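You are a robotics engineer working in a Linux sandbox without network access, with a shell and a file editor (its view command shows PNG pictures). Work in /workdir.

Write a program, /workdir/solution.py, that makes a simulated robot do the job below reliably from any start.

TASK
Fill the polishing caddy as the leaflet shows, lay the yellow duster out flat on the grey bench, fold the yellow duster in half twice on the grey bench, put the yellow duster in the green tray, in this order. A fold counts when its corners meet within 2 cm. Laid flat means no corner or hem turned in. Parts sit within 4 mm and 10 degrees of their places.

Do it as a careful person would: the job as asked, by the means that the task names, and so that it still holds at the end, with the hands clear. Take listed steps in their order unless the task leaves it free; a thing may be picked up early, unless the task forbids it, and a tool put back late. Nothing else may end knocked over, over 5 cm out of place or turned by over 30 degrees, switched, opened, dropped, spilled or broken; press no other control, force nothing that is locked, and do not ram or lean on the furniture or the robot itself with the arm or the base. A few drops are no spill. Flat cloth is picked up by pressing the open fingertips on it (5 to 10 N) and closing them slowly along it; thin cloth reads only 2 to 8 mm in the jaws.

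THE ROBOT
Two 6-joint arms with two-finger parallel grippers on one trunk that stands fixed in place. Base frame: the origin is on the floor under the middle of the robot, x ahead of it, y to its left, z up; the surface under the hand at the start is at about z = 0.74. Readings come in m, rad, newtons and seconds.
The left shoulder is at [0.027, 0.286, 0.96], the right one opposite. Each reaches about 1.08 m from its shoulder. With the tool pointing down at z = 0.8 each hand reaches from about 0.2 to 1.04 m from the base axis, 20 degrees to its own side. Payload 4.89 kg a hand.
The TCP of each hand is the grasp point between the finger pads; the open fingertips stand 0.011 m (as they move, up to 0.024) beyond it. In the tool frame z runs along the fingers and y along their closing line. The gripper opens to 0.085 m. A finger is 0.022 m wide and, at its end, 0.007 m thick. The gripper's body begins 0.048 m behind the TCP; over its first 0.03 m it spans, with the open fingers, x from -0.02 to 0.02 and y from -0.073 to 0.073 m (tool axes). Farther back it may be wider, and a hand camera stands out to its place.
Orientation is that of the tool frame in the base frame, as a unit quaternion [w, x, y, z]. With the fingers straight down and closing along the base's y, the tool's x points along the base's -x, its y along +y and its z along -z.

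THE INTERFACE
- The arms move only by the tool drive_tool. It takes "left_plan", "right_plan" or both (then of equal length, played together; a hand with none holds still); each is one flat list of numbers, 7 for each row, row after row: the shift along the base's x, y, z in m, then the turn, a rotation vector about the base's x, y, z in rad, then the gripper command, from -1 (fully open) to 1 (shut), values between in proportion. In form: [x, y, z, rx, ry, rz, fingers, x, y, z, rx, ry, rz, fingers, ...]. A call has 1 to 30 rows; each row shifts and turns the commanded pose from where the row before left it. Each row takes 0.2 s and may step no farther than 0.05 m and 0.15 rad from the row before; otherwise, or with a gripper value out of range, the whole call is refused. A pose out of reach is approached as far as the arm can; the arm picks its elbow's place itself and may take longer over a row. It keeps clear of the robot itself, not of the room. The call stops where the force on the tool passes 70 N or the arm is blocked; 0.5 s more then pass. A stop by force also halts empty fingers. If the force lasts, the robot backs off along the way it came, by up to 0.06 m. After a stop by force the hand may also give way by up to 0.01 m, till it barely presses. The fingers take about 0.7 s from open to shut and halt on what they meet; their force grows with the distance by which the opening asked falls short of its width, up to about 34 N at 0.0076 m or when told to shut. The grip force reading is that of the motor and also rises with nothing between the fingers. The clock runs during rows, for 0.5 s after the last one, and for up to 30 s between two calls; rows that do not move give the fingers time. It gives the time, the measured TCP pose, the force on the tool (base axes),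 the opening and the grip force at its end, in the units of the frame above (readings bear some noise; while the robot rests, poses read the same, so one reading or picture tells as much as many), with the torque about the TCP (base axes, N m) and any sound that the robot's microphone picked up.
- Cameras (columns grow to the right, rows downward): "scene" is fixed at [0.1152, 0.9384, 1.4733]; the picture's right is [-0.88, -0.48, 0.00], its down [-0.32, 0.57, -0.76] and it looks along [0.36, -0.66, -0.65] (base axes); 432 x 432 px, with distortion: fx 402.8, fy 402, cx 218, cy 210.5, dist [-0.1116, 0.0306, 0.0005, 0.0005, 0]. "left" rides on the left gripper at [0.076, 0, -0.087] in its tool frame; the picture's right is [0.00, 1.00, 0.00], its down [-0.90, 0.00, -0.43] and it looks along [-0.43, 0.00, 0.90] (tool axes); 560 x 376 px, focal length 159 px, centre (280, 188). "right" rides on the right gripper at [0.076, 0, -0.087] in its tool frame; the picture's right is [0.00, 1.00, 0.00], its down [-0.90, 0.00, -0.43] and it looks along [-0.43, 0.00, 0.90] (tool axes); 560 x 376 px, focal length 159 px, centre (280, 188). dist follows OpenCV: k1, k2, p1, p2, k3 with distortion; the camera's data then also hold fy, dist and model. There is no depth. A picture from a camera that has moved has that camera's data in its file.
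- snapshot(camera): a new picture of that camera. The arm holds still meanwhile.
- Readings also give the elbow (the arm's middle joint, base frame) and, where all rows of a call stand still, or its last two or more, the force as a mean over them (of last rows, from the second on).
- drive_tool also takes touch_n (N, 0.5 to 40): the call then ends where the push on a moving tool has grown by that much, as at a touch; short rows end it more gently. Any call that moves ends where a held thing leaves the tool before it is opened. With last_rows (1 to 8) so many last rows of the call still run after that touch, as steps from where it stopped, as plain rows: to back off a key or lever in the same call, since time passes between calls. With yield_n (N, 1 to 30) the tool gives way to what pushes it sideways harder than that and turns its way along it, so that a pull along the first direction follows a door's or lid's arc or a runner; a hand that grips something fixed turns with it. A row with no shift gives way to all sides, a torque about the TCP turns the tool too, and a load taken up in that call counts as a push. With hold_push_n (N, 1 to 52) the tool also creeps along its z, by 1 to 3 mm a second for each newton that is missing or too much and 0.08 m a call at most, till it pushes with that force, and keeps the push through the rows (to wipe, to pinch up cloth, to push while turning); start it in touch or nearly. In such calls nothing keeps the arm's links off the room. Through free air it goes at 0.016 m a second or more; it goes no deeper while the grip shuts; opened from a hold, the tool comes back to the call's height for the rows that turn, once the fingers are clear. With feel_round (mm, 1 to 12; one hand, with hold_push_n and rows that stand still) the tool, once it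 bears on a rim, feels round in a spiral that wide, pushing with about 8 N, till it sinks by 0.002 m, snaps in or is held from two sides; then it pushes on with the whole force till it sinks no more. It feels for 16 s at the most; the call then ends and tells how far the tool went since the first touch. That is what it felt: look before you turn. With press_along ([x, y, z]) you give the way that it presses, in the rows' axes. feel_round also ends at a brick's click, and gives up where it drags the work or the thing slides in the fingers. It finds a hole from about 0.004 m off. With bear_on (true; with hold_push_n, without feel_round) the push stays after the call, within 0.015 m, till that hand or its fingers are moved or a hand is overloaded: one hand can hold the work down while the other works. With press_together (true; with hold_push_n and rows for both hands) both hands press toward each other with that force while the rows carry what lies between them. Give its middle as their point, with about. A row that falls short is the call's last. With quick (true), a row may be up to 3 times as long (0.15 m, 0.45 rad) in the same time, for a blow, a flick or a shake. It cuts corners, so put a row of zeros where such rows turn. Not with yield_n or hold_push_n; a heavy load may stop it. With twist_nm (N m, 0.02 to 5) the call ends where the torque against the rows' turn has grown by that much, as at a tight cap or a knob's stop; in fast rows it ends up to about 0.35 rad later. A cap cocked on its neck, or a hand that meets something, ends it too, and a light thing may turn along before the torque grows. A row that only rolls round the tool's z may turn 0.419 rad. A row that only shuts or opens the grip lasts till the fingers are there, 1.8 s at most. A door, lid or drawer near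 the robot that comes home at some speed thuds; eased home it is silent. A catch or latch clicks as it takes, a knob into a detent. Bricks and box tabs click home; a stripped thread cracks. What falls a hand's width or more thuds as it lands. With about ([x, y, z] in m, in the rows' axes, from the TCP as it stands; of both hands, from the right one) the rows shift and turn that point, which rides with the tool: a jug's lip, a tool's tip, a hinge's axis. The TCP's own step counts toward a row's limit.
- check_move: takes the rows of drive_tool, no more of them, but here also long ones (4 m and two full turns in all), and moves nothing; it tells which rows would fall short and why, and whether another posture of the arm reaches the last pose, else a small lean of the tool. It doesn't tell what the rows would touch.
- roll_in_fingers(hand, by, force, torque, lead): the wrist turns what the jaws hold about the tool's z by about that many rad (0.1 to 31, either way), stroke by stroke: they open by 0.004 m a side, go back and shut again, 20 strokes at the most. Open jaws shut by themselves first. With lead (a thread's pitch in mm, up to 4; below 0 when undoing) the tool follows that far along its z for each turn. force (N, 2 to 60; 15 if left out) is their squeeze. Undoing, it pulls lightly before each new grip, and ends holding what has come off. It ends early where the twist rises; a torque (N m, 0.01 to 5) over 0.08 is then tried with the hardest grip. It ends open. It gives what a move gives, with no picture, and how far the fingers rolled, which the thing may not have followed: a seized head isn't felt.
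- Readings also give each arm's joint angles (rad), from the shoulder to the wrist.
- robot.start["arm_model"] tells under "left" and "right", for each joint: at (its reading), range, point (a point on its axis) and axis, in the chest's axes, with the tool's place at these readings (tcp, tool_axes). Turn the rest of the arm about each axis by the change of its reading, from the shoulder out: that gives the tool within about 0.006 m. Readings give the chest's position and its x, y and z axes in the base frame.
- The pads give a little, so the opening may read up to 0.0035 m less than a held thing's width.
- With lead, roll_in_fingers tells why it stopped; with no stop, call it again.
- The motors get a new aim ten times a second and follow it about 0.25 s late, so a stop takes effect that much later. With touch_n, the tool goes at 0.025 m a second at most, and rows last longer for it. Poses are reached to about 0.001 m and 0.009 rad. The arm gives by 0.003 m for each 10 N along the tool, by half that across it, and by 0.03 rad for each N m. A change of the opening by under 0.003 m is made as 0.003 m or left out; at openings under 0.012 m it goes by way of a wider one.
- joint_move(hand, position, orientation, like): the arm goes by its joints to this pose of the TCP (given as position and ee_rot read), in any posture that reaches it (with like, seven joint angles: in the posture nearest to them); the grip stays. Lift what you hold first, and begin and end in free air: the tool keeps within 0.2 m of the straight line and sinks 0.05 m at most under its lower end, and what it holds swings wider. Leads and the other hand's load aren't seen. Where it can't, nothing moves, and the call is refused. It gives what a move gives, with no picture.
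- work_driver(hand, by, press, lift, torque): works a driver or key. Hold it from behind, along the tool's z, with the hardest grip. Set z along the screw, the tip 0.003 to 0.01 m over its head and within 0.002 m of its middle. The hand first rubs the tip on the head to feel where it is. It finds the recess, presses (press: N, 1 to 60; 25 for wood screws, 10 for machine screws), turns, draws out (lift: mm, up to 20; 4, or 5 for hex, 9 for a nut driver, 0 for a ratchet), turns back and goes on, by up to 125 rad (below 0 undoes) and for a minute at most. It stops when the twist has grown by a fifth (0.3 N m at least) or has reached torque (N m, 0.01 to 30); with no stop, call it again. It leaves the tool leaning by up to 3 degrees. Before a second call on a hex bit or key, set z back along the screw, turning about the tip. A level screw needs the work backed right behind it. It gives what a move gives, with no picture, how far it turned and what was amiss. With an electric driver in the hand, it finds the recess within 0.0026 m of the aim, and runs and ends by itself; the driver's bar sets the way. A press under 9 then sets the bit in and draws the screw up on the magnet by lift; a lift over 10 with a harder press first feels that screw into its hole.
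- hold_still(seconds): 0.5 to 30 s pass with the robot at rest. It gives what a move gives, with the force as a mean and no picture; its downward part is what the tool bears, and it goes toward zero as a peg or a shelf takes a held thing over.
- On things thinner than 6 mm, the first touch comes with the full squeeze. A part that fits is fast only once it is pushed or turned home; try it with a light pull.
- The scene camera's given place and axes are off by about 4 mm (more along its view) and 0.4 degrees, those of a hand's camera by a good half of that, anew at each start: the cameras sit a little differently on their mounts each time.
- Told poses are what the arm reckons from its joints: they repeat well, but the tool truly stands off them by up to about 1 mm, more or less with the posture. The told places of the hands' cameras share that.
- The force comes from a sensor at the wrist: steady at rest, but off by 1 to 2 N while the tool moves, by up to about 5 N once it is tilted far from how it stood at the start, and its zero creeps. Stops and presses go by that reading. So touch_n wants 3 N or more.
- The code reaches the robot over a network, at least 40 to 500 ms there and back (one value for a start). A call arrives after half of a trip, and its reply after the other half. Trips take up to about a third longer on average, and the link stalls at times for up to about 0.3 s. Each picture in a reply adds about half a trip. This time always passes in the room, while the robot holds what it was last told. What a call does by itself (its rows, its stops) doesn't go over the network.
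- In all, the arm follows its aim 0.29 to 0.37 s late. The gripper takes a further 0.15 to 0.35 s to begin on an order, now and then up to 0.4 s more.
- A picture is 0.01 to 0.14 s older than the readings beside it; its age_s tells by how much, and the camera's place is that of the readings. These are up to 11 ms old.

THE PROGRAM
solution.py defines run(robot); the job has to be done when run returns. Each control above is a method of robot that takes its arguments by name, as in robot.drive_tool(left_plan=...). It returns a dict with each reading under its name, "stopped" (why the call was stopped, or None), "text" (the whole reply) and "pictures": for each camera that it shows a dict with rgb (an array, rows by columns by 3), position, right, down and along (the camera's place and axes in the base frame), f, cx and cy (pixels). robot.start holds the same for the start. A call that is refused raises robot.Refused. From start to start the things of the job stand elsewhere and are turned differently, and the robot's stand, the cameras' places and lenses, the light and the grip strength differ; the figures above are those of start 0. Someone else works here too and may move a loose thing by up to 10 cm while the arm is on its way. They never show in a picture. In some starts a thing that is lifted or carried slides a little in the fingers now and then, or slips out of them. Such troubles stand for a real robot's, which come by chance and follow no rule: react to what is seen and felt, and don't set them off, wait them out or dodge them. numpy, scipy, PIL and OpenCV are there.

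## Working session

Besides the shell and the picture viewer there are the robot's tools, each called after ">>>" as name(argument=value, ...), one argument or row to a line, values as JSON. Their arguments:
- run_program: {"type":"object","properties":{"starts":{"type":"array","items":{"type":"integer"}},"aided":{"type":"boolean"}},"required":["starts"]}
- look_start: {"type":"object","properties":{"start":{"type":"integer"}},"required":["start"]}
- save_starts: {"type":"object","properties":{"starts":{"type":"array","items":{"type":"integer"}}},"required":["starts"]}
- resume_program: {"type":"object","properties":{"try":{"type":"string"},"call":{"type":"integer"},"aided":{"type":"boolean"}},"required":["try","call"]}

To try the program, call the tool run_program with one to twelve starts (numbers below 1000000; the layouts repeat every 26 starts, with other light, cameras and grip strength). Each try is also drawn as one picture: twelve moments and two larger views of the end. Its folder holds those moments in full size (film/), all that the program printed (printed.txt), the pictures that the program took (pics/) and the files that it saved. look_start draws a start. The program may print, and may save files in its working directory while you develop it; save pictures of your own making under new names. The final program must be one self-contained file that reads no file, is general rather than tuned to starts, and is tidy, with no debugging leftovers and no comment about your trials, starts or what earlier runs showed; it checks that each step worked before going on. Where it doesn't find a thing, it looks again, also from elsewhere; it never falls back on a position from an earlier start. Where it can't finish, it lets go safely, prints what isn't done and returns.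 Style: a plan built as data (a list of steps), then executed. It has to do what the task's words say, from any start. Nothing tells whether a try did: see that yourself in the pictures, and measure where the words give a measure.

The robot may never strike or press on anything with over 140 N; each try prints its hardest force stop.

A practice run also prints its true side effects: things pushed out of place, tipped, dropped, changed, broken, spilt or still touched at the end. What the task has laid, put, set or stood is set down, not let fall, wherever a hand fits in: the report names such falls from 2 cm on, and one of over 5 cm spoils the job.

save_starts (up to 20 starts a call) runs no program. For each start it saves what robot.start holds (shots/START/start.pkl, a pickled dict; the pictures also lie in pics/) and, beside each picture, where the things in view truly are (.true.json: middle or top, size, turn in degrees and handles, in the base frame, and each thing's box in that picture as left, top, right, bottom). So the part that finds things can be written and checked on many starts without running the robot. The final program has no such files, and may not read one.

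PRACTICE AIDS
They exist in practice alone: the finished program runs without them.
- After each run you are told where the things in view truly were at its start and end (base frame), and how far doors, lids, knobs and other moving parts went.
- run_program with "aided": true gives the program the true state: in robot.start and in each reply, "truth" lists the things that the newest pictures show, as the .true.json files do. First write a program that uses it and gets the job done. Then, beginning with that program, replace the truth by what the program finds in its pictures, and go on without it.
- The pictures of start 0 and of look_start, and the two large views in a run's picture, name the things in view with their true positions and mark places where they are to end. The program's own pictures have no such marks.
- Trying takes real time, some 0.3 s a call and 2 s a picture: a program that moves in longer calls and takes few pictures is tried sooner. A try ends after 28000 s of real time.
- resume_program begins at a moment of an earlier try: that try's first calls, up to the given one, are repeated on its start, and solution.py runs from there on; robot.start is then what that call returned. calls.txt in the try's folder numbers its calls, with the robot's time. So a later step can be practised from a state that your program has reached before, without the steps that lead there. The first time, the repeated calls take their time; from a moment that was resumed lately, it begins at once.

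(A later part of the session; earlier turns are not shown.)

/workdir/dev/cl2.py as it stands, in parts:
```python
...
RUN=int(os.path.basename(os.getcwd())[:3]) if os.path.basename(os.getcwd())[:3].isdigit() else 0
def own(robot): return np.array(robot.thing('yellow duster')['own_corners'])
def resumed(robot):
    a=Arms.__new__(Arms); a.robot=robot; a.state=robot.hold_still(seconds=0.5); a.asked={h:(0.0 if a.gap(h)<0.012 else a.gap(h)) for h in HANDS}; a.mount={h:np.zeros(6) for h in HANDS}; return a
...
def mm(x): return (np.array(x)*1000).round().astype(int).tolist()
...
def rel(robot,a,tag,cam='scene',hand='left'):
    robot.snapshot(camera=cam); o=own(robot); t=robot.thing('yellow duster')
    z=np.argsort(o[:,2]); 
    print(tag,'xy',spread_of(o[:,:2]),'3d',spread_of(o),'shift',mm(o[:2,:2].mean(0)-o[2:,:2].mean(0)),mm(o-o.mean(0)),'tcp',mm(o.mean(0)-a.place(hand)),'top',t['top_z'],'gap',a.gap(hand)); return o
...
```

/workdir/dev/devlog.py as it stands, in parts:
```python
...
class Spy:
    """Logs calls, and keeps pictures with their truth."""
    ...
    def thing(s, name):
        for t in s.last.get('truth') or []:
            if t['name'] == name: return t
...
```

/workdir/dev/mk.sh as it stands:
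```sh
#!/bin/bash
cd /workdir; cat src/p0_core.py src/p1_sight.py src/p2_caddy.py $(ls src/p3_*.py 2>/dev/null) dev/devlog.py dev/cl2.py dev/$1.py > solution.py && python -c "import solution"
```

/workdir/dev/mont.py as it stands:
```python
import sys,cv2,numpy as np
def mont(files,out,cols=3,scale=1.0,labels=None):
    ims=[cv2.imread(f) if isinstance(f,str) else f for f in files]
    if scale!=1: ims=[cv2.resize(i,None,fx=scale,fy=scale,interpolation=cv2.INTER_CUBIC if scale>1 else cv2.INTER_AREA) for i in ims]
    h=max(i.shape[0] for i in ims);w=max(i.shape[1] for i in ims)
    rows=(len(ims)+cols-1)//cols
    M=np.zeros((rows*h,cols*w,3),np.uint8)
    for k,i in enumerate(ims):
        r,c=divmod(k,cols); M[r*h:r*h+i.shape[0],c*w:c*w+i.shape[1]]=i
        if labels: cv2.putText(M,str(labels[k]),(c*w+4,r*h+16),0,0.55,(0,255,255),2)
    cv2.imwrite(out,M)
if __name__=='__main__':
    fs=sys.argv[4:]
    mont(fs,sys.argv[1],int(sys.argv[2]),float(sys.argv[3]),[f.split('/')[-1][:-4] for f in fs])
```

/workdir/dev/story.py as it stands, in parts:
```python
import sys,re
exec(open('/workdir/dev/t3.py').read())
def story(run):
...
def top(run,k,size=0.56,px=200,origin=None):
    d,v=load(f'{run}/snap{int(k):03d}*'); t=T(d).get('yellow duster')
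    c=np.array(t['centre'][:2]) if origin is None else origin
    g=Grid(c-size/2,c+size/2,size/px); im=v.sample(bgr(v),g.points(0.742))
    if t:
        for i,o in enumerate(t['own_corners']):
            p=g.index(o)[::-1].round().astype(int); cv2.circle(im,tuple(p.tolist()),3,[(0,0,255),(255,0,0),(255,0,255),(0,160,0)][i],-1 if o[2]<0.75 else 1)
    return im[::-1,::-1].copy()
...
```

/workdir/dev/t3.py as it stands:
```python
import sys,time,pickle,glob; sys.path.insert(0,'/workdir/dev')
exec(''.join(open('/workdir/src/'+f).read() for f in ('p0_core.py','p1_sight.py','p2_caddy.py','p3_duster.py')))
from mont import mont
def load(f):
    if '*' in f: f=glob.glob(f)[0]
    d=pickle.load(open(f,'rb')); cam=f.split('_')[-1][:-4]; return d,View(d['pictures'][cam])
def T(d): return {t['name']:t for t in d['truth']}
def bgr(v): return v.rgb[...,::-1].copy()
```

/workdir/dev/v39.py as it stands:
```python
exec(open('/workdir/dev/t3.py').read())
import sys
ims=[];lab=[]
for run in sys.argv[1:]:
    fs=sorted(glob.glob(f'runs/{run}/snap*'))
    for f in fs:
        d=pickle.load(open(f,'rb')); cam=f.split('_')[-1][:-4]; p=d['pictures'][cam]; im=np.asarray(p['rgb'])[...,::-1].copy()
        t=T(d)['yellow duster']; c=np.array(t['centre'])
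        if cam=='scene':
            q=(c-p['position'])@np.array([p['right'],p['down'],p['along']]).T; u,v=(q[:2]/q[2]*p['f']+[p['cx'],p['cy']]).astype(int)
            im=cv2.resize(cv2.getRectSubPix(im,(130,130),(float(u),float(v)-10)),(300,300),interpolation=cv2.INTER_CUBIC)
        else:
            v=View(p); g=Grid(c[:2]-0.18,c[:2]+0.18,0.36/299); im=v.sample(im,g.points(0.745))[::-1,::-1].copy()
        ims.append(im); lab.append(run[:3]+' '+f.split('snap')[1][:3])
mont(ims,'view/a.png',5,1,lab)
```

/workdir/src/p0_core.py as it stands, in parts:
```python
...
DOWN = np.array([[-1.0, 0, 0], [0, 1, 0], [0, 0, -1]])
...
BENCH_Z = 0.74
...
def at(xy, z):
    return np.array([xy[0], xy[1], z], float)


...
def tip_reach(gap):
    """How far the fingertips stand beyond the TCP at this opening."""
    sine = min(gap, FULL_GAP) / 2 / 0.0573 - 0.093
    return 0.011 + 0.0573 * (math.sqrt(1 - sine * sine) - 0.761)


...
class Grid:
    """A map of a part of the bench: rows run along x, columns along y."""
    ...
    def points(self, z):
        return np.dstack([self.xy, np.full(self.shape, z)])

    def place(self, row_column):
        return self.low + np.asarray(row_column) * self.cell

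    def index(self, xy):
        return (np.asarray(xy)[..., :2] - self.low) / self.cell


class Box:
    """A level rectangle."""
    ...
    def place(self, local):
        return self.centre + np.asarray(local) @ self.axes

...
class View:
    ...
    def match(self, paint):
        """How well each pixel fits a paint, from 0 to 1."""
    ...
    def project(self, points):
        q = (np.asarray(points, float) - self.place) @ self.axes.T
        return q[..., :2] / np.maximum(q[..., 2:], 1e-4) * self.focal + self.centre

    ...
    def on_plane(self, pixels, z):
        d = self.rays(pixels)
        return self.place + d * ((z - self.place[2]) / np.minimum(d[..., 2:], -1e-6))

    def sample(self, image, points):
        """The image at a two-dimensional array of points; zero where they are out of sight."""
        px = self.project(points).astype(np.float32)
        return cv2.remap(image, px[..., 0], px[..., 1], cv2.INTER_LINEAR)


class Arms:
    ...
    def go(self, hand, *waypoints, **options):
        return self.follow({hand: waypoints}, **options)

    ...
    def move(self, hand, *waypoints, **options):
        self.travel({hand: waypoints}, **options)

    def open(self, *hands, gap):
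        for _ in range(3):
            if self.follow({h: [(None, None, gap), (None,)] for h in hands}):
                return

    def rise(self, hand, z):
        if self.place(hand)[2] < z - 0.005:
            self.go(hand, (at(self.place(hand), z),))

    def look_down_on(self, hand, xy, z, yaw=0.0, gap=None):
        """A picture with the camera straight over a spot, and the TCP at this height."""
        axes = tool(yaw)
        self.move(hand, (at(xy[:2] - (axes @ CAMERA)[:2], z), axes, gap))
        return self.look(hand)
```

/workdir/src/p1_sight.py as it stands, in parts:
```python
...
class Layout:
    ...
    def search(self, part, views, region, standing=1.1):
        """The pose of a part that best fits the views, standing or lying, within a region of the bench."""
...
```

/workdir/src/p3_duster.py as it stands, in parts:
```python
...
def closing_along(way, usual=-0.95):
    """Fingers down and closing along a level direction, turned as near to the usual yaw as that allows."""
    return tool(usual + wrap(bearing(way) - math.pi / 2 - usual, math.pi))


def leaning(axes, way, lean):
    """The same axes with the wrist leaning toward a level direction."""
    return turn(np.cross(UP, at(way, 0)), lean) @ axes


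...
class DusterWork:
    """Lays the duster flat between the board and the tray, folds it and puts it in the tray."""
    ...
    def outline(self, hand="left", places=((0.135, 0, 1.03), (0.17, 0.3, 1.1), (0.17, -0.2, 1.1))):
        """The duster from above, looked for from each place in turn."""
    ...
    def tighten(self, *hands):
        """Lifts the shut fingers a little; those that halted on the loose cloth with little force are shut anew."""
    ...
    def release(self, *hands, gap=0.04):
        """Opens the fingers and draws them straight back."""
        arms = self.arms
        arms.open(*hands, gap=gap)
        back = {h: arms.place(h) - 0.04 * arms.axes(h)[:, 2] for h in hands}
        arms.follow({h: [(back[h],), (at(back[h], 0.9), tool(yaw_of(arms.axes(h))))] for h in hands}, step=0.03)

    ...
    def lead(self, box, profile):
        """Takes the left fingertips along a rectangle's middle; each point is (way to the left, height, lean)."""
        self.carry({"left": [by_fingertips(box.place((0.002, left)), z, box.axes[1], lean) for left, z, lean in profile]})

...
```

```bash
cd /workdir; python dev/v39.py 071_start11; cut -c1-220 runs/071_start11/log.txt | sed -n 1,80p
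```

```text
#1 t=456.5 real=3 hold_still {'seconds': 0.5} 
#2 t=458.8 real=9 drive_tool {'right_plan': 8} right:p=[0.5641, -0.1128, 0.7901] F=[0.5, 1.3, 0.4] gap=0.0704 gf=0.1
#3 t=461.1 real=18 drive_tool {'right_plan': 2} right:p=[0.564, -0.1127, 0.7903] F=[0.5, 1.0, 0.4] gap=0.0517 gf=35.7
#4 t=463.9 real=31 drive_tool {'right_plan': 11} right:p=[0.5002, -0.3508, 1.0493] F=[0.3, 1.3, -0.9] gap=0.0517 gf=35.6
#5 t=464.8 real=33 drive_tool {'left_plan': 1} left:p=[0.6562, 0.0974, 1.0302] F=[0.4, 0.2, 0.9] gap=0.0851 gf=0.1
#6 t= real=34 snapshot {'camera': 'left'}  snap001 open=0.52 top=0.75 own=[[0.661, 0.253, 0.741], [0.658, 0.255, 0.741], [0.66, -0.063, 0.741], [0.66, -0.061, 0.748]]
#7 t=467.2 real=45 drive_tool {'left_plan': 8} left:p=[0.5811, 0.2497, 0.7816] F=[0.0, 0.5, 0.7] gap=0.0451 gf=0.1
#8 t=468.7 real=52 drive_tool {'left_plan': 1, 'touch_n': 3} left:p=[0.5813, 0.2497, 0.7706] F=[1.0, 0.2, 1.1] gap=0.0449 gf=0.1 STOP stopped in row 1 (left hand): the force on the tool changed by as much as was asked; t
#9 t=469.8 real=59 drive_tool {'left_plan': 2} left:p=[0.5816, 0.2271, 0.7705] F=[0.7, 1.7, 3.4] gap=0.0451 gf=0.5
#10 t=471.4 real=71 drive_tool {'left_plan': 2} left:p=[0.5816, 0.2267, 0.7698] F=[0.5, 1.0, 0.8] gap=0.0048 gf=35.6
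#11 t=473.5 real=86 drive_tool {'left_plan': 7} left:p=[0.5816, 0.2269, 0.7837] F=[1.0, 0.6, 0.1] gap=0.0048 gf=36.0
#12 t=475.1 real=102 drive_tool {'left_plan': 5} left:p=[0.5824, 0.163, 0.8805] F=[0.1, 0.0, 0.9] gap=0.0044 gf=35.5
#13 t= real=104 snapshot {'camera': 'left'}  snap002 open=0.41 top=0.875 own=[[0.651, 0.193, 0.856], [0.645, 0.196, 0.855], [0.66, -0.062, 0.741], [0.66, -0.06, 0.748]]
#14 t=478.2 real=141 drive_tool {'left_plan': 11} left:p=[0.5846, -0.0502, 0.7772] F=[0.5, -1.2, 2.2] gap=0.0044 gf=35.2
#15 t=479.6 real=157 drive_tool {'left_plan': 2} left:p=[0.5846, -0.0501, 0.777] F=[0.2, -1.1, 2.3] gap=0.0224 gf=0.1
#16 t=482.0 real=174 drive_tool {'left_plan': 8} left:p=[0.5851, -0.0793, 0.9005] F=[0.1, -0.3, 0.8] gap=0.0224 gf=0.0
#17 t=483.1 real=176 drive_tool {'left_plan': 2} left:p=[0.5847, -0.0793, 0.9496] F=[0.2, -0.1, 0.5] gap=0.0224 gf=0.0
#18 t=485.4 real=183 drive_tool {'left_plan': 5} left:p=[0.656, 0.0974, 1.0304] F=[0.3, -0.8, 0.9] gap=0.0847 gf=0.0
#19 t= real=184 snapshot {'camera': 'left'}  snap003 open=0.27 top=0.761 own=[[0.663, -0.068, 0.748], [0.663, -0.059, 0.759], [0.66, -0.062, 0.741], [0.661, -0.061, 0.746]]
#20 t=486.4 real=186 drive_tool {'left_plan': 1} left:p=[0.6561, 0.0974, 1.0303] F=[0.4, -0.7, 0.8] gap=0.0847 gf=0.1
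#21 t= real=187 snapshot {'camera': 'left'}  snap004 open=0.27 top=0.761 own=[[0.663, -0.068, 0.748], [0.663, -0.059, 0.759], [0.66, -0.062, 0.741], [0.661, -0.061, 0.746]]
#22 t= real=188 snapshot {'camera': 'scene'}  snap005 open=0.27 top=0.761 own=[[0.663, -0.068, 0.748], [0.663, -0.059, 0.759], [0.66, -0.062, 0.741], [0.661, -0.061, 0.746]]
#23 t=488.8 real=193 drive_tool {'left_plan': 7} left:p=[0.583, -0.0226, 0.7865] F=[0.7, 0.1, 1.1] gap=0.0 gf=29.1
#24 t=490.6 real=204 drive_tool {'left_plan': 1, 'touch_n': 3} left:p=[0.5833, -0.0226, 0.7675] F=[0.0, 0.4, 2.9] gap=0.0 gf=28.9 STOP stopped in row 1 (left hand): the force on the tool changed by as much as was asked; 
#25 t=493.2 real=236 drive_tool {'left_plan': 10, 'hold_push_n': 7} left:p=[0.5831, -0.0451, 0.7654] F=[0.4, 1.0, 3.2] gap=0.048 gf=0.1
#26 t=494.5 real=248 drive_tool {'left_plan': 3} left:p=[0.5828, -0.0453, 0.8791] F=[0.8, -0.2, 0.6] gap=0.048 gf=0.0
#27 t=495.6 real=252 drive_tool {'left_plan': 2} left:p=[0.5831, -0.0453, 0.9497] F=[0.5, 0.5, 0.7] gap=0.048 gf=0.1
#28 t=497.0 real=256 drive_tool {'left_plan': 4} left:p=[0.6559, 0.097, 1.0303] F=[0.3, -0.7, 0.7] gap=0.0847 gf=0.2
#29 t= real=257 snapshot {'camera': 'left'}  snap006 open=0.26 top=0.761 own=[[0.664, -0.089, 0.748], [0.662, -0.084, 0.761], [0.66, -0.087, 0.741], [0.66, -0.086, 0.747]]
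#30 t= real=259 snapshot {'camera': 'scene'}  snap007 open=0.26 top=0.761 own=[[0.664, -0.089, 0.748], [0.662, -0.084, 0.761], [0.66, -0.087, 0.741], [0.66, -0.086, 0.747]]
#31 t=499.7 real=266 drive_tool {'left_plan': 8} left:p=[0.5811, -0.0151, 0.7713] F=[0.7, 0.2, 1.2] gap=0.0 gf=27.1
#32 t=501.0 real=273 drive_tool {'left_plan': 3} left:p=[0.5826, -0.056, 0.7711] F=[0.0, 0.0, 1.3] gap=0.0 gf=26.4
#33 t=502.2 real=279 drive_tool {'left_plan': 1, 'touch_n': 4} left:p=[0.583, -0.0563, 0.7676] F=[0.1, -0.3, 2.7] gap=0.0 gf=26.8 STOP stopped in row 1 (left hand): the force on the tool changed by as much as was asked; 
#34 t=503.4 real=288 drive_tool {'left_plan': 3} left:p=[0.5823, -0.056, 0.8798] F=[0.5, 0.5, 0.6] gap=0.0 gf=26.8
#35 t=504.5 real=293 drive_tool {'left_plan': 2} left:p=[0.5831, -0.0558, 0.9495] F=[0.8, 0.0, 0.7] gap=0.0 gf=27.0
#36 t=506.0 real=298 drive_tool {'left_plan': 4} left:p=[0.6558, 0.0971, 1.0303] F=[0.0, -0.8, 0.7] gap=0.0847 gf=0.2
#37 t= real=300 snapshot {'camera': 'left'}  snap008 open=0.26 top=0.76 own=[[0.664, -0.089, 0.748], [0.662, -0.084, 0.76], [0.66, -0.087, 0.741], [0.66, -0.086, 0.746]]
#38 t= real=301 snapshot {'camera': 'scene'}  snap009 open=0.26 top=0.76 own=[[0.664, -0.089, 0.748], [0.662, -0.084, 0.76], [0.66, -0.087, 0.741], [0.66, -0.086, 0.746]]
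#39 t=508.3 real=309 drive_tool {'left_plan': 7} left:p=[0.6706, -0.0748, 0.7998] F=[0.2, 0.3, 1.5] gap=0.0 gf=26.8
#40 t=510.6 real=327 drive_tool {'left_plan': 1, 'touch_n': 4} left:p=[0.6708, -0.0752, 0.7678] F=[0.8, -0.3, 2.4] gap=0.0 gf=27.3 STOP stopped in row 1 (left hand): the force on the tool changed by as much as was asked;
#41 t=511.9 real=335 drive_tool {'left_plan': 3} left:p=[0.6706, -0.0741, 0.8794] F=[0.4, -0.5, 0.4] gap=0.0 gf=27.0
#42 t=513.0 real=339 drive_tool {'left_plan': 2} left:p=[0.6706, -0.0741, 0.9507] F=[0.7, 0.1, 0.5] gap=0.0 gf=27.1
#43 t=514.5 real=344 drive_tool {'left_plan': 4} left:p=[0.6562, 0.097, 1.0297] F=[0.5, -0.4, 0.8] gap=0.0851 gf=0.2
#44 t= real=345 snapshot {'camera': 'left'}  snap010 open=0.27 top=0.76 own=[[0.664, -0.089, 0.744], [0.663, -0.085, 0.754], [0.66, -0.087, 0.741], [0.661, -0.086, 0.742]]
#45 t= real=346 snapshot {'camera': 'scene'}  snap011 open=0.27 top=0.76 own=[[0.664, -0.089, 0.744], [0.663, -0.085, 0.754], [0.66, -0.087, 0.741], [0.661, -0.086, 0.742]]
#46 t=517.0 real=352 drive_tool {'left_plan': 8} left:p=[0.7308, 0.4646, 1.0002] F=[0.0, -0.6, 1.2] gap=0.0851 gf=0.0
#47 t= real=353 snapshot {'camera': 'left'}  snap012 open=0.27 top=0.76 own=[[0.664, -0.089, 0.744], [0.663, -0.085, 0.754], [0.66, -0.087, 0.741], [0.661, -0.086, 0.742]]
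#48 t=520.3 real=361 drive_tool {'left_plan': 8} left:p=[0.6569, 0.0973, 1.0298] F=[0.3, -0.1, 0.4] gap=0.0851 gf=0.0
#49 t= real=362 snapshot {'camera': 'left'}  snap013 open=0.27 top=0.76 own=[[0.664, -0.089, 0.744], [0.663, -0.085, 0.754], [0.66, -0.087, 0.741], [0.661, -0.086, 0.742]]
#50 t=524.0 real=371 drive_tool {'left_plan': 10} left:p=[0.5815, 0.0813, 0.7872] F=[1.1, 1.1, 0.1] gap=0.0451 gf=0.1
#51 t=525.5 real=376 drive_tool {'left_plan': 1, 'touch_n': 3} left:p=[0.5813, 0.0814, 0.7762] F=[1.2, 0.1, 1.2] gap=0.0451 gf=0.1 STOP stopped in row 1 (left hand): the force on the tool changed by as much as was asked;
#52 t=526.7 real=385 drive_tool {'left_plan': 3} left:p=[0.5835, 0.0519, 0.7763] F=[1.2, 3.4, 3.7] gap=0.0451 gf=0.0
#53 t=528.4 real=395 drive_tool {'left_plan': 2} left:p=[0.5836, 0.0511, 0.7762] F=[0.7, 0.8, 0.2] gap=0.002 gf=35.3
#54 t=530.5 real=409 drive_tool {'left_plan': 7} left:p=[0.5836, 0.051, 0.79] F=[0.9, 0.2, -0.7] gap=0.002 gf=35.8
#55 t=535.5 real=450 drive_tool {'left_plan': 22} left:p=[0.6593, 0.5287, 0.7809] F=[0.1, -0.7, 1.5] gap=0.002 gf=35.8
#56 t=537.0 real=461 drive_tool {'left_plan': 2} left:p=[0.6593, 0.5287, 0.7808] F=[0.4, -0.2, 1.2] gap=0.022 gf=0.0
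#57 t=538.6 real=468 drive_tool {'left_plan': 5} left:p=[0.6598, 0.5367, 0.8992] F=[0.2, -0.1, 0.4] gap=0.022 gf=0.1
#58 t=539.9 real=472 drive_tool {'left_plan': 3} left:p=[0.7303, 0.4641, 1.0003] F=[0.3, 0.1, 0.7] gap=0.022 gf=0.1
#59 t= real=473 snapshot {'camera': 'left'}  snap014 open=0.26 top=0.773 own=[[0.737, 0.377, 0.752], [0.738, 0.403, 0.757], [0.738, 0.387, 0.745], [0.737, 0.385, 0.75]]
#60 t= real=474 snapshot {'camera': 'left'}  snap015 open=0.26 top=0.773 own=[[0.737, 0.377, 0.752], [0.738, 0.403, 0.757], [0.738, 0.387, 0.745], [0.737, 0.385, 0.75]]
#61 t= real=475 snapshot {'camera': 'left'}  snap016 open=0.26 top=0.773 own=[[0.737, 0.377, 0.752], [0.738, 0.403, 0.757], [0.738, 0.387, 0.745], [0.737, 0.385, 0.75]]
```

View /workdir/view/a.png

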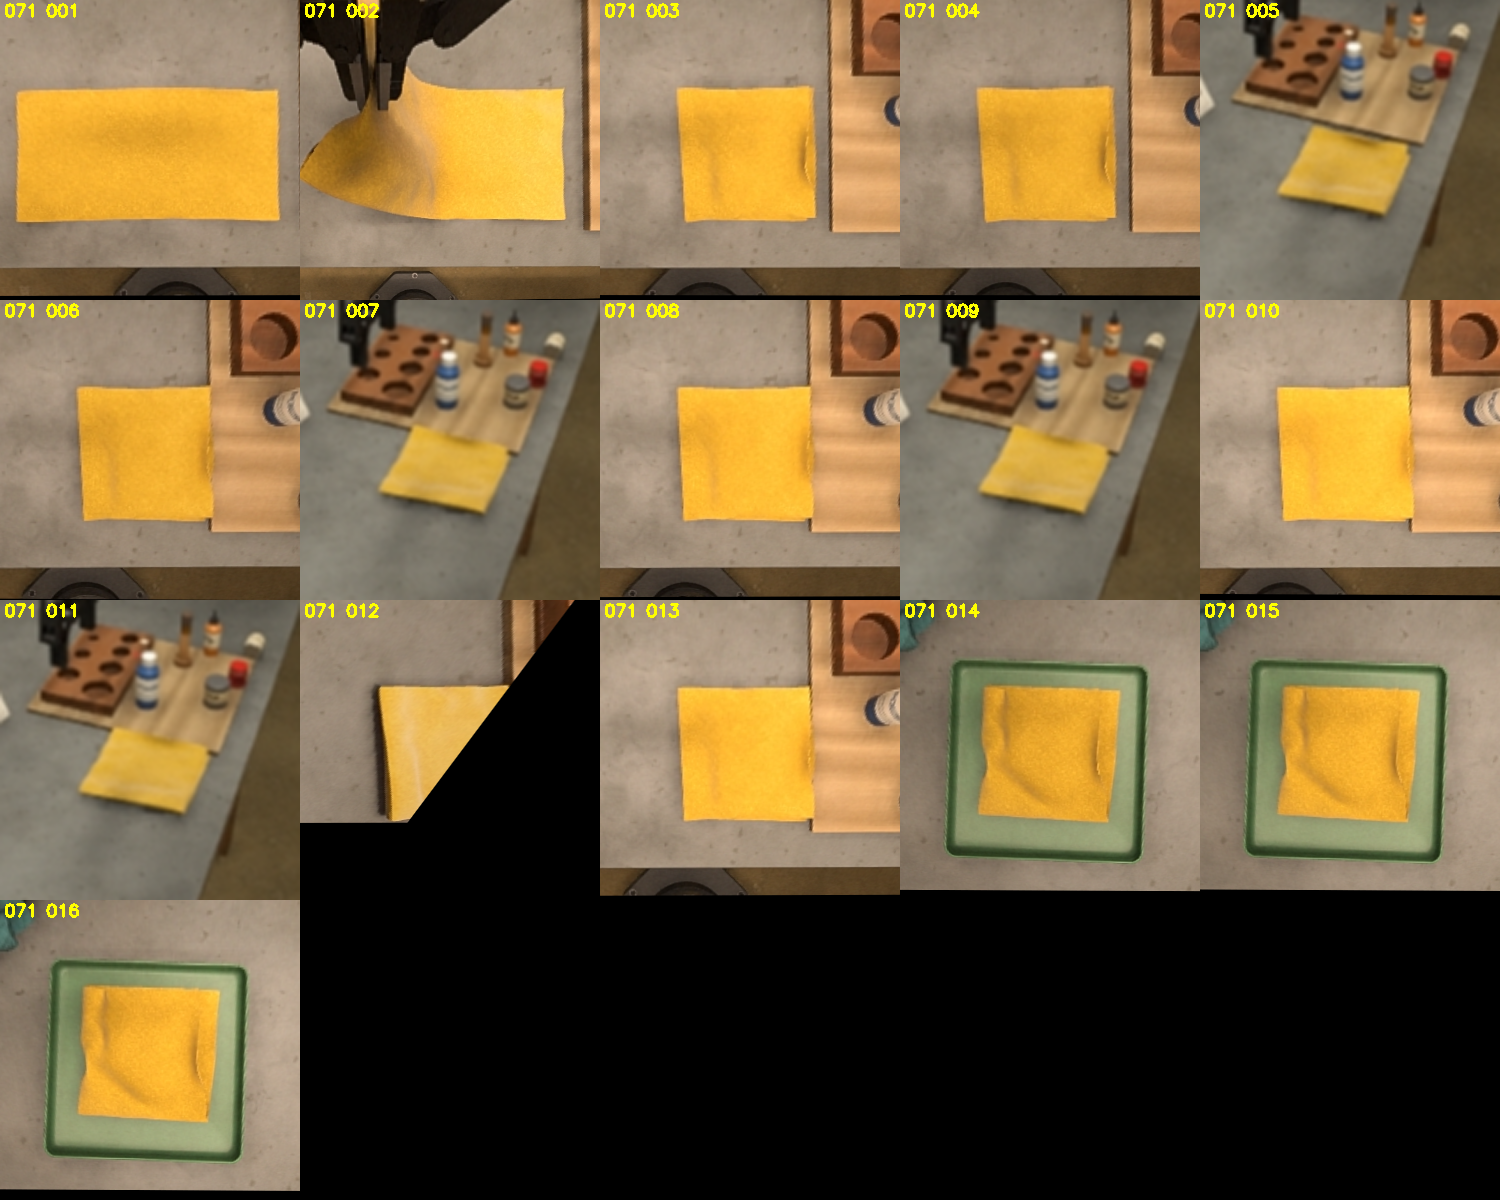

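```bash
cd /workdir; python - <<'E'
import glob,re
for run in sorted(glob.glob('runs/0[3-6]*')):
    try: L=open(run+'/log.txt').read().split('\n')
    except: continue
    for i,l in enumerate(L):
        if l.strip().startswith('> put_in_tray'):
            gaps=[];own=None;first=None
            for m in L[i:i+60]:
                if m.strip().startswith(('= put','!! put')): 
                    own=m.strip()[:150]
                    if m.strip().startswith('='): break
                g=re.search(r"left_plan': (\d+).*left:p=(\[.*?\]).* gap=(\S+) gf=(\S+)",m)
                if g and float(g.group(3))<0.015: gaps.append(g.group(3))
            prev=[x.strip() for x in L[:i] if x.strip().startswith('= ')]
            print(run[5:],gaps,'\n     ',prev[-1][:150] if prev else '','\n     ',own)
E
grep -n "drive_tool" runs/068_start11/log.txt | cut -c1-150 | head -12; grep -n "snap00[12]" runs/068_start11/log.txt | cut -c1-250
```

```text
031_start11 ['0.0084', '0.0079', '0.0079', '0.0079'] 
       
      None
031_start17 ['0.0068', '0.0068', '0.0068', '0.0068'] 
       
      None
031_start18 ['0.0059', '0.0059', '0.0059', '0.0059'] 
       
      None
041_start1 ['0.0035', '0.0035', '0.0035'] 
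      = fold_again 0.26 0.766 [4, 4, 5, 15, 15, 18] [[2, -4, 0], [-3, -2, -1], [5, 11, -1], [-2, -5, 1]] 
      = put_in_tray 0.25 0.772 [4, 4, 4, 6, 6, 7] [[2, -1, 0], [-4, 0, -1], [2, 3, -2], [-1, -1, 2]]
041_start10 ['0.0053', '0.0053', '0.0053'] 
      = fold_again 0.27 0.759 [5, 5, 8, 9, 10, 11] [[-4, -2, -1], [1, -3, 0], [5, -2, 2], [-2, 6, -1]] 
      = put_in_tray 0.27 0.76 [2, 4, 5, 5, 8, 9] [[-3, -1, 0], [2, 0, 0], [5, 1, 2], [-3, 0, -2]]
041_start11 ['0.0033', '0.0033', '0.0033'] 
      = fold_again 0.27 0.77 [8, 26, 28, 37, 40, 64] [[20, 29, 0], [-19, -22, -2], [1, -3, -2], [-3, -3, 5]] 
      = put_in_tray 0.28 0.767 [11, 21, 23, 28, 30, 48] [[16, 16, -2], [-14, -22, -2], [1, 1, -4], [-2, 4, 6]]
041_start14 ['0.0034', '0.003', '0.0034'] 
      = fold_again 0.26 0.766 [5, 7, 9, 9, 12, 15] [[3, -4, -2], [-7, -1, 4], [5, 5, -2], [0, 0, -2]] 
      = put_in_tray 0.26 0.772 [2, 3, 4, 6, 8, 8] [[3, -2, 0], [-3, 2, 4], [2, -1, -2], [-1, -1, -1]]
041_start16 ['0.0037', '0.0032', '0.0037'] 
      = fold_again 0.26 0.765 [8, 8, 9, 10, 13, 16] [[5, -3, 0], [-3, -1, -2], [0, 9, -2], [-3, -6, 4]] 
      = put_in_tray 0.26 0.772 [4, 5, 6, 6, 7, 7] [[4, 0, 1], [-3, -1, -1], [-1, 2, -2], [-1, -2, 4]]
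041_start7 ['0.0043', '0.004', '0.0043'] 
      = fold_again 0.26 0.761 [4, 4, 7, 19, 21, 21] [[-1, -4, -2], [-1, -6, 1], [0, -5, 5], [2, 15, -2]] 
      = put_in_tray 0.26 0.761 [3, 5, 7, 9, 10, 10] [[0, -4, -2], [-1, -3, 1], [1, 0, 4], [-1, 6, -3]]
041_start9 ['0.0032', '0.0032', '0.0032'] 
      = fold_again 0.24 0.771 [16, 31, 33, 59, 82, 89] [[30, -10, 7], [-52, 22, -5], [5, 7, -5], [18, -20, 2]] 
      = put_in_tray 0.27 0.773 [18, 37, 50, 68, 76, 82] [[25, 8, 10], [-47, 27, -3], [6, -36, -3], [15, 0, -3]]
065_start35 ['0.0056', '0.0056', '0.0056'] 
      = straighten 0.26 0.767 [5, 11, 13, 13, 14, 16] [[5, 5, -4], [-2, -3, -3], [0, -7, -1], [-3, 6, 7]] 
      = put_in_tray 0.25 0.773 [5, 6, 9, 15, 15, 15] [[4, 1, -5], [-1, -3, -4], [0, -6, 0], [-2, 7, 7]]
065_start37 ['0.0035', '0.0035', '0.0035'] 
      = straighten 0.26 0.77 [5, 8, 10, 14, 15, 19] [[0, -4, 1], [-3, 11, 2], [5, 0, -3], [-1, -8, -1]] 
      = put_in_tray 0.26 0.774 [5, 6, 7, 22, 26, 27] [[-2, -3, 1], [2, 19, 1], [2, -7, -3], [-3, -8, 0]]
065_start39 ['0.0032', '0.0032', '0.0032'] 
      = straighten 0.26 0.763 [3, 9, 10, 11, 12, 12] [[-1, -6, 0], [-5, 4, 3], [6, 3, -2], [-2, -3, -1]] 
      = put_in_tray 0.26 0.772 [2, 6, 7, 24, 25, 26] [[-2, -8, 1], [1, 18, 3], [3, -5, -2], [-3, -6, 0]]
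065_start45 ['0.0038', '0.0038', '0.0038'] 
      = straighten 0.26 0.766 [4, 6, 8, 10, 16, 18] [[-1, -7, 1], [1, 1, 0], [2, 10, -3], [-1, -4, 3]] 
      = put_in_tray 0.25 0.773 [3, 4, 5, 5, 8, 9] [[0, -4, 1], [1, 1, 0], [1, 4, -2], [-1, -2, 3]]
065_start48 ['0.004', '0.004', '0.004'] 
      = straighten 0.26 0.767 [2, 9, 9, 9, 17, 17] [[-2, -6, 0], [1, 2, -1], [6, 9, -3], [-3, -5, 2]] 
      = put_in_tray 0.25 0.773 [4, 4, 5, 5, 9, 9] [[-2, -4, 0], [0, 1, -1], [3, 3, -3], [-3, -1, 2]]
065_start49 ['0.0036', '0.0036', '0.0036'] 
      = straighten 0.25 0.78 [4, 30, 34, 37, 39, 44] [[-19, -13, -1], [-3, 28, -1], [14, -7, 0], [10, -7, 1]] 
      = put_in_tray FAILED 0.26 0.783 [5, 19, 20, 38, 42, 43] [[3, -16, 0], [-25, 16, -1], [14, 0, 2], [10, 2, 0]]
2:#2 t=480.9 real=2 drive_tool {'left_plan': 1} left:p=[0.656, 0.0966, 1.0301] F=[-0.2, -0.2, 0.5] gap=0.0851 gf=0.1
5:#5 t=483.9 real=8 drive_tool {'left_plan': 10} left:p=[0.5815, 0.1639, 0.7864] F=[1.1, 0.8, -0.2] gap=0.0451 gf=0.0
6:#6 t=485.3 real=10 drive_tool {'left_plan': 1, 'touch_n': 3} left:p=[0.5834, 0.1641, 0.7763] F=[0.4, 1.2, -0.1] gap=0.0451 gf=0.0 STOP stopped in ro
7:#7 t=486.6 real=15 drive_tool {'left_plan': 3} left:p=[0.5826, 0.1339, 0.7762] F=[0.8, 3.0, 3.7] gap=0.0451 gf=0.1
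8:#8 t=488.3 real=23 drive_tool {'left_plan': 2} left:p=[0.5817, 0.1336, 0.7761] F=[1.1, 1.1, 0.1] gap=0.0033 gf=35.7
9:#9 t=490.3 real=31 drive_tool {'left_plan': 7} left:p=[0.5821, 0.1336, 0.7894] F=[0.3, 1.3, -0.8] gap=0.0033 gf=35.3
11:#11 t=491.7 real=40 drive_tool {'left_plan': 3} left:p=[0.5821, 0.1631, 0.7894] F=[0.9, 0.5, -0.2] gap=0.0033 gf=35.6
13:#13 t=493.5 real=52 drive_tool {'left_plan': 5} left:p=[0.5822, 0.1882, 0.7944] F=[0.7, 0.4, 0.0] gap=0.0033 gf=36.2
15:#15 t=495.2 real=64 drive_tool {'left_plan': 5} left:p=[0.5814, 0.212, 0.7984] F=[0.6, -0.2, 0.3] gap=0.0033 gf=35.5
17:#17 t=496.8 real=75 drive_tool {'left_plan': 4} left:p=[0.582, 0.234, 0.7983] F=[0.0, -0.5, 0.6] gap=0.0033 gf=35.8
19:#19 t=498.3 real=84 drive_tool {'left_plan': 4} left:p=[0.6492, 0.3095, 0.8345] F=[0.1, 0.5, 0.4] gap=0.0033 gf=35.9
21:#21 t=499.7 real=91 drive_tool {'left_plan': 3} left:p=[0.652, 0.3692, 0.8633] F=[0.5, 0.1, 0.4] gap=0.0033 gf=35.8
3:#3 t= real=3 snapshot {'camera': 'left'}  snap001 open=0.27 top=0.763 own=[[0.661, -0.012, 0.748], [0.659, -0.002, 0.76], [0.66, -0.007, 0.741], [0.661, -0.005, 0.746]]
4:#4 t= real=4 snapshot {'camera': 'scene'}  snap002 open=0.27 top=0.763 own=[[0.661, -0.012, 0.748], [0.659, -0.002, 0.76], [0.66, -0.007, 0.741], [0.661, -0.005, 0.746]]
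```

```bash
cd /workdir; cat > dev/vq.py <<'E'
exec(open('/workdir/dev/t3.py').read())
# usage: vq.py cols size run:k,k ...   contrast-stretched views of the duster
cols=int(sys.argv[1]); size=float(sys.argv[2]); px=1600//cols; ims=[];lab=[]
for a in sys.argv[3:]:
    r,ks=a.split(':'); run=glob.glob('runs/'+r)[0]
    for k in ks.split(','):
        d,v=load(f'{run}/snap{int(k):03d}*'); t=T(d)['yellow duster']; c=np.array(t['centre'][:2])
        g=Grid(c-size/2,c+size/2,size/(px-1)); p=v.project(g.points(0.752)).astype(np.float32)
        im=cv2.remap(bgr(v),p[...,0],p[...,1],cv2.INTER_CUBIC); m=v.sample(v.match('duster'),g.points(0.752))>0.5
        G=im[...,1].astype(float); med=np.median(G[m]); e=np.clip(150+(G/med-1)*450,0,255).astype(np.uint8)
        im=np.where(m[...,None],np.dstack([e//2,e,e]),im)
        for i,o in enumerate(t['own_corners']):
            q=g.index(v.on_plane(v.project(o),0.752))[::-1].round().astype(int); cv2.circle(im,tuple(q.tolist()),3,[(0,0,255),(255,0,0),(255,0,255),(0,160,0)][i],-1)
        ims.append(im[::-1,::-1].copy()[:px,:px]); lab.append(run[5:8]+'_'+run.split('start')[1]+':'+k)
mont(ims,'view/a.png',cols,1,lab)
E
python dev/vq.py 4 0.22 '071*:4,13,16' '068*:15' '065_start37:95,97,103' '065_start45:105' '065_start39:142,144,150' '065_start48:114'
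```

```text
(no output)
```

View /workdir/view/a.png

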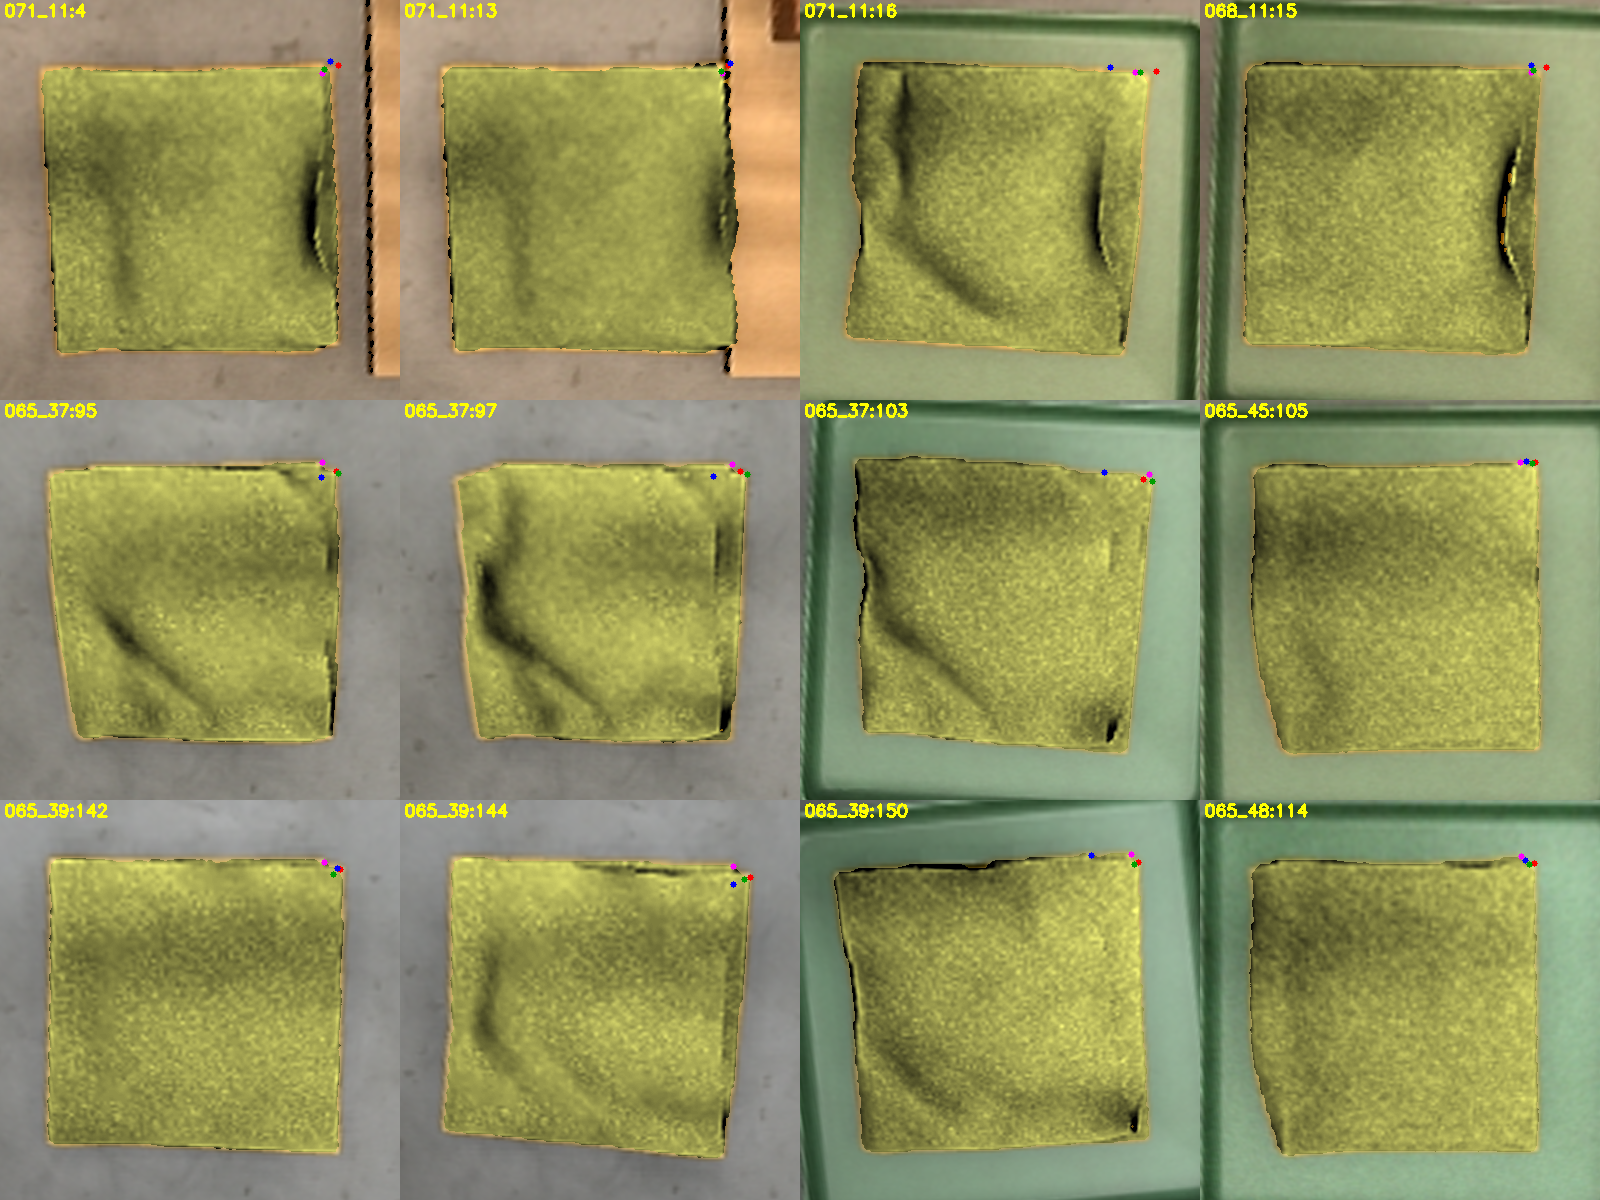

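```bash
cd /workdir; cat > dev/exp33.py <<'E'
def run(robot):
    robot=Spy(robot); a=resumed(robot); d=DusterWork(a,None); h='left'
    d.origin=np.array([0.445,0.097])
    for lean,gap in ((0.3,0.085),(0.55,0.06),(0.9,0.045)):
        box=d.outline().box; w=box.axes[1]; o0=own(robot); print('--',lean,gap,mm(box.centre),mm(box.size))
        axes=leaning(closing_along(w),w,lean)
        toe=axes[:,2]*tip_reach(gap)-axes[:,1]*np.sign(axes[2,1])*(gap/2+0.007)
        P=lambda b: box.place((0.002,box.size[1]/2+b))
        a.move(h,(at(P(0.012),0.85)-toe,axes,gap),(at(P(0.012),BENCH_Z+0.01)-toe,))
        a.go(h,(at(P(0.012),BENCH_Z-0.01)-toe,),touch_n=3); z=a.place(h)[2]-0.0005
        for b in (0.0,-0.012,-0.024):
            a.go(h,(at(P(b)-toe[:2],z),),step=0.012); robot.snapshot(camera='left'); print(b,mm(own(robot)-o0),robot.thing('yellow duster')['top_z'])
        if lean<0.8:
            a.go(h,(at(P(0.012)-toe[:2],z),),step=0.012); a.rise(h,0.9); a.go(h,(None,DOWN))
    a.go(h,(None,None,0.0),(None,)); rel(robot,a,'shut','left'); d.tighten(h); rel(robot,a,'tight','left')
    tray=Box((0.655,0.464),math.radians(-2),(0.23,0.23))
    for part in ([(-0.19, 0.79, 0.6)],[(-0.11, 0.84, 0.3), (-0.03, 0.84, 0.2)],[(0.005, 0.815, 0.2),(0.035, 0.785, 0.2), (0.06, 0.757, 0.2)]):
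        d.lead(tray,part); rel(robot,a,'led','left')
    d.release(h,gap=0.022); a.look_down_on(h,tray.centre,1.0); rel(robot,a,'end','left')
E
bash dev/mk.sh exp33
```

```text
(no output)
```

>>> resume_program(
  try="071_start11",
  call=229,
  aided=true,
)

```text
start 11: the program ran to its end; ended at 538 s after 54 calls; force stops 0; side effects: caddy wax is still touched; picture: runs/072_start11/film.png
truly, at the start (base frame, m): green wax tin middle [0.564, -0.113, 0.767], turned 115.0 degrees; steel wool roll middle [0.527, -0.213, 0.773], turned -90.0 degrees; red touch-up pot middle [0.505, -0.281, 0.769], turned 140.0 degrees; cream touch-up pot middle [0.5, -0.404, 0.756], turned -1.0 degrees; blue polish bottle middle [0.635, -0.171, 0.797], turned -71.0 degrees; orange oil bottle middle [0.572, -0.361, 0.795], turned 58.0 degrees; round dusting brush middle [0.61, -0.31, 0.801], turned -90.0 degrees; yellow duster middle [0.645, 0.101, 0.762], its own corners [[0.706, 0.128, 0.744], [0.728, 0.044, 0.742], [0.65, 0.128, 0.789], [0.571, 0.176, 0.746]], 20% lying open; grey bench top [0.845, 0.1, 0.74], turned -90.0 degrees; duster tray top [0.655, 0.464, 0.744], turned -92.0 degrees; caddy board middle [0.655, -0.23, 0.751], turned -90.0 degrees; polishing caddy middle [0.74, -0.23, 0.761], turned -90.0 degrees
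truly, at the end (base frame, m): green wax tin middle [0.5, -0.35, 1.026], turned 115.0 degrees; steel wool roll middle [0.527, -0.213, 0.773], turned -90.0 degrees; red touch-up pot middle [0.505, -0.281, 0.769], turned 140.0 degrees; cream touch-up pot middle [0.5, -0.404, 0.756], turned -1.0 degrees; blue polish bottle middle [0.635, -0.171, 0.797], turned -71.0 degrees; orange oil bottle middle [0.572, -0.361, 0.795], turned 58.0 degrees; round dusting brush middle [0.61, -0.31, 0.801], turned -90.0 degrees; yellow duster middle [0.666, 0.462, 0.749], its own corners [[0.736, 0.376, 0.752], [0.735, 0.401, 0.76], [0.739, 0.386, 0.745], [0.738, 0.385, 0.75]], 26% lying open; grey bench top [0.845, 0.1, 0.74], turned -90.0 degrees; duster tray top [0.655, 0.464, 0.744], turned -92.0 degrees; green tray middle [0.655, 0.464, 0.751], turned -92.0 degrees; teal painting t-shirt middle [0.851, 0.687, 0.771], its own corners (two of the hem, then the upper outer ends) [[0.817, 0.674, 0.747], [0.844, 0.671, 0.741], [0.908, 0.602, 0.741], [0.823, 0.789, 0.741]], the middle of its top edge [0.894, 0.705, 0.742], 21% lying open; caddy board middle [0.655, -0.23, 0.751], turned -90.0 degrees; polishing caddy middle [0.74, -0.23, 0.761], turned -90.0 degrees
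-- 0.3 0.085 [583, 13] [161, 166]
0.0 [[0, 0, 0], [0, 0, 0], [0, 0, 0], [0, 0, 0]] 0.761
-0.012 [[0, 0, 0], [0, 0, -1], [0, 0, 0], [0, 0, 0]] 0.764
-0.024 [[2, -5, 0], [1, -6, -2], [2, -5, 0], [1, -5, 0]] 0.769
-- 0.55 0.06 [584, 5] [162, 164]
0.0 [[0, 0, 0], [0, 0, 0], [0, 0, 0], [0, 0, 0]] 0.763
-0.012 [[0, 0, 0], [0, 0, 0], [0, 0, 0], [0, 0, 0]] 0.767
-0.024 [[1, -6, 0], [1, -6, -1], [1, -6, 0], [1, -6, 0]] 0.769
-- 0.9 0.045 [583, -2] [162, 167]
0.0 [[0, 0, 0], [0, 0, 0], [0, 0, 0], [0, 0, 0]] 0.763
-0.012 [[0, 0, 0], [0, 0, 0], [0, 0, 0], [0, 0, 0]] 0.765
-0.024 [[1, -4, 0], [0, -4, -1], [0, -4, 0], [0, -4, 0]] 0.77
shut xy 10 3d 17 shift [2, 0] [[2, -5, 1], [1, 5, 9], [-1, 0, -7], [-1, 1, -2]] tcp [81, -140, -26] top 0.788 gap 0.002
tight xy 13 3d 19 shift [2, 1] [[2, -6, 0], [1, 7, 9], [-1, -1, -8], [-1, 0, -3]] tcp [81, -139, -40] top 0.799 gap 0.002
led xy 18 3d 20 shift [3, 3] [[1, -8, 0], [3, 10, 9], [-1, -2, -7], [-1, -1, -2]] tcp [73, -131, -62] top 0.817 gap 0.002
led xy 19 3d 19 shift [-1, 1] [[0, -9, 2], [-1, 10, 3], [0, 0, -5], [0, 0, 0]] tcp [83, -102, -96] top 0.866 gap 0.002
led xy 27 3d 28 shift [-3, 4] [[-1, -12, 0], [-2, 16, 9], [2, -2, -7], [1, -3, -1]] tcp [78, -141, -29] top 0.797 gap 0.002
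end xy 25 3d 26 shift [-3, 3] [[-1, -11, 0], [-2, 14, 8], [2, -1, -7], [1, -2, -2]] tcp [6, -78, -248] top 0.773 gap 0.022
```

```bash
cd /workdir; sed -n '208,232p' runs/071_start11/calls.txt | cut -c1-100
```

```text
208 454.4 s snapshot
209 455.4 s drive_tool
210 455.4 s snapshot
211 456.5 s hold_still
212 458.8 s drive_tool
213 461.1 s drive_tool
214 463.9 s drive_tool
215 464.8 s drive_tool
216 464.8 s snapshot
217 467.2 s drive_tool
218 468.7 s drive_tool
219 469.8 s drive_tool
220 471.4 s drive_tool
221 473.5 s drive_tool
222 475.1 s drive_tool
223 475.2 s snapshot
224 478.2 s drive_tool
225 479.6 s drive_tool
226 482.0 s drive_tool
227 483.1 s drive_tool
228 485.4 s drive_tool
229 485.4 s snapshot
230 486.4 s drive_tool
231 486.5 s snapshot
232 486.7 s snapshot
```

```bash
cd /workdir; cat > dev/vh.py <<'E'
exec(open('/workdir/dev/t3.py').read())
# usage: vh.py cols run:k,k  raw hand-camera crops round the fingertips
cols=int(sys.argv[1]); ims=[];lab=[]
for a in sys.argv[2:]:
    r,ks=a.split(':'); run=glob.glob('runs/'+r)[0]
    for k in ks.split(','):
        d,v=load(f'{run}/snap{int(k):03d}*'); im=bgr(v)[90:290,160:400]
        w=1680//cols; ims.append(cv2.resize(im,(w,w*200//240),interpolation=cv2.INTER_CUBIC)); lab.append(run[5:8]+':'+k)
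mont(ims,'view/a.png',cols,1,lab)
E
python dev/vh.py 4 '072*:2,3,4,6,7,8,10,11,12,13,14,15,16,17,18'
```

```text
(no output)
```

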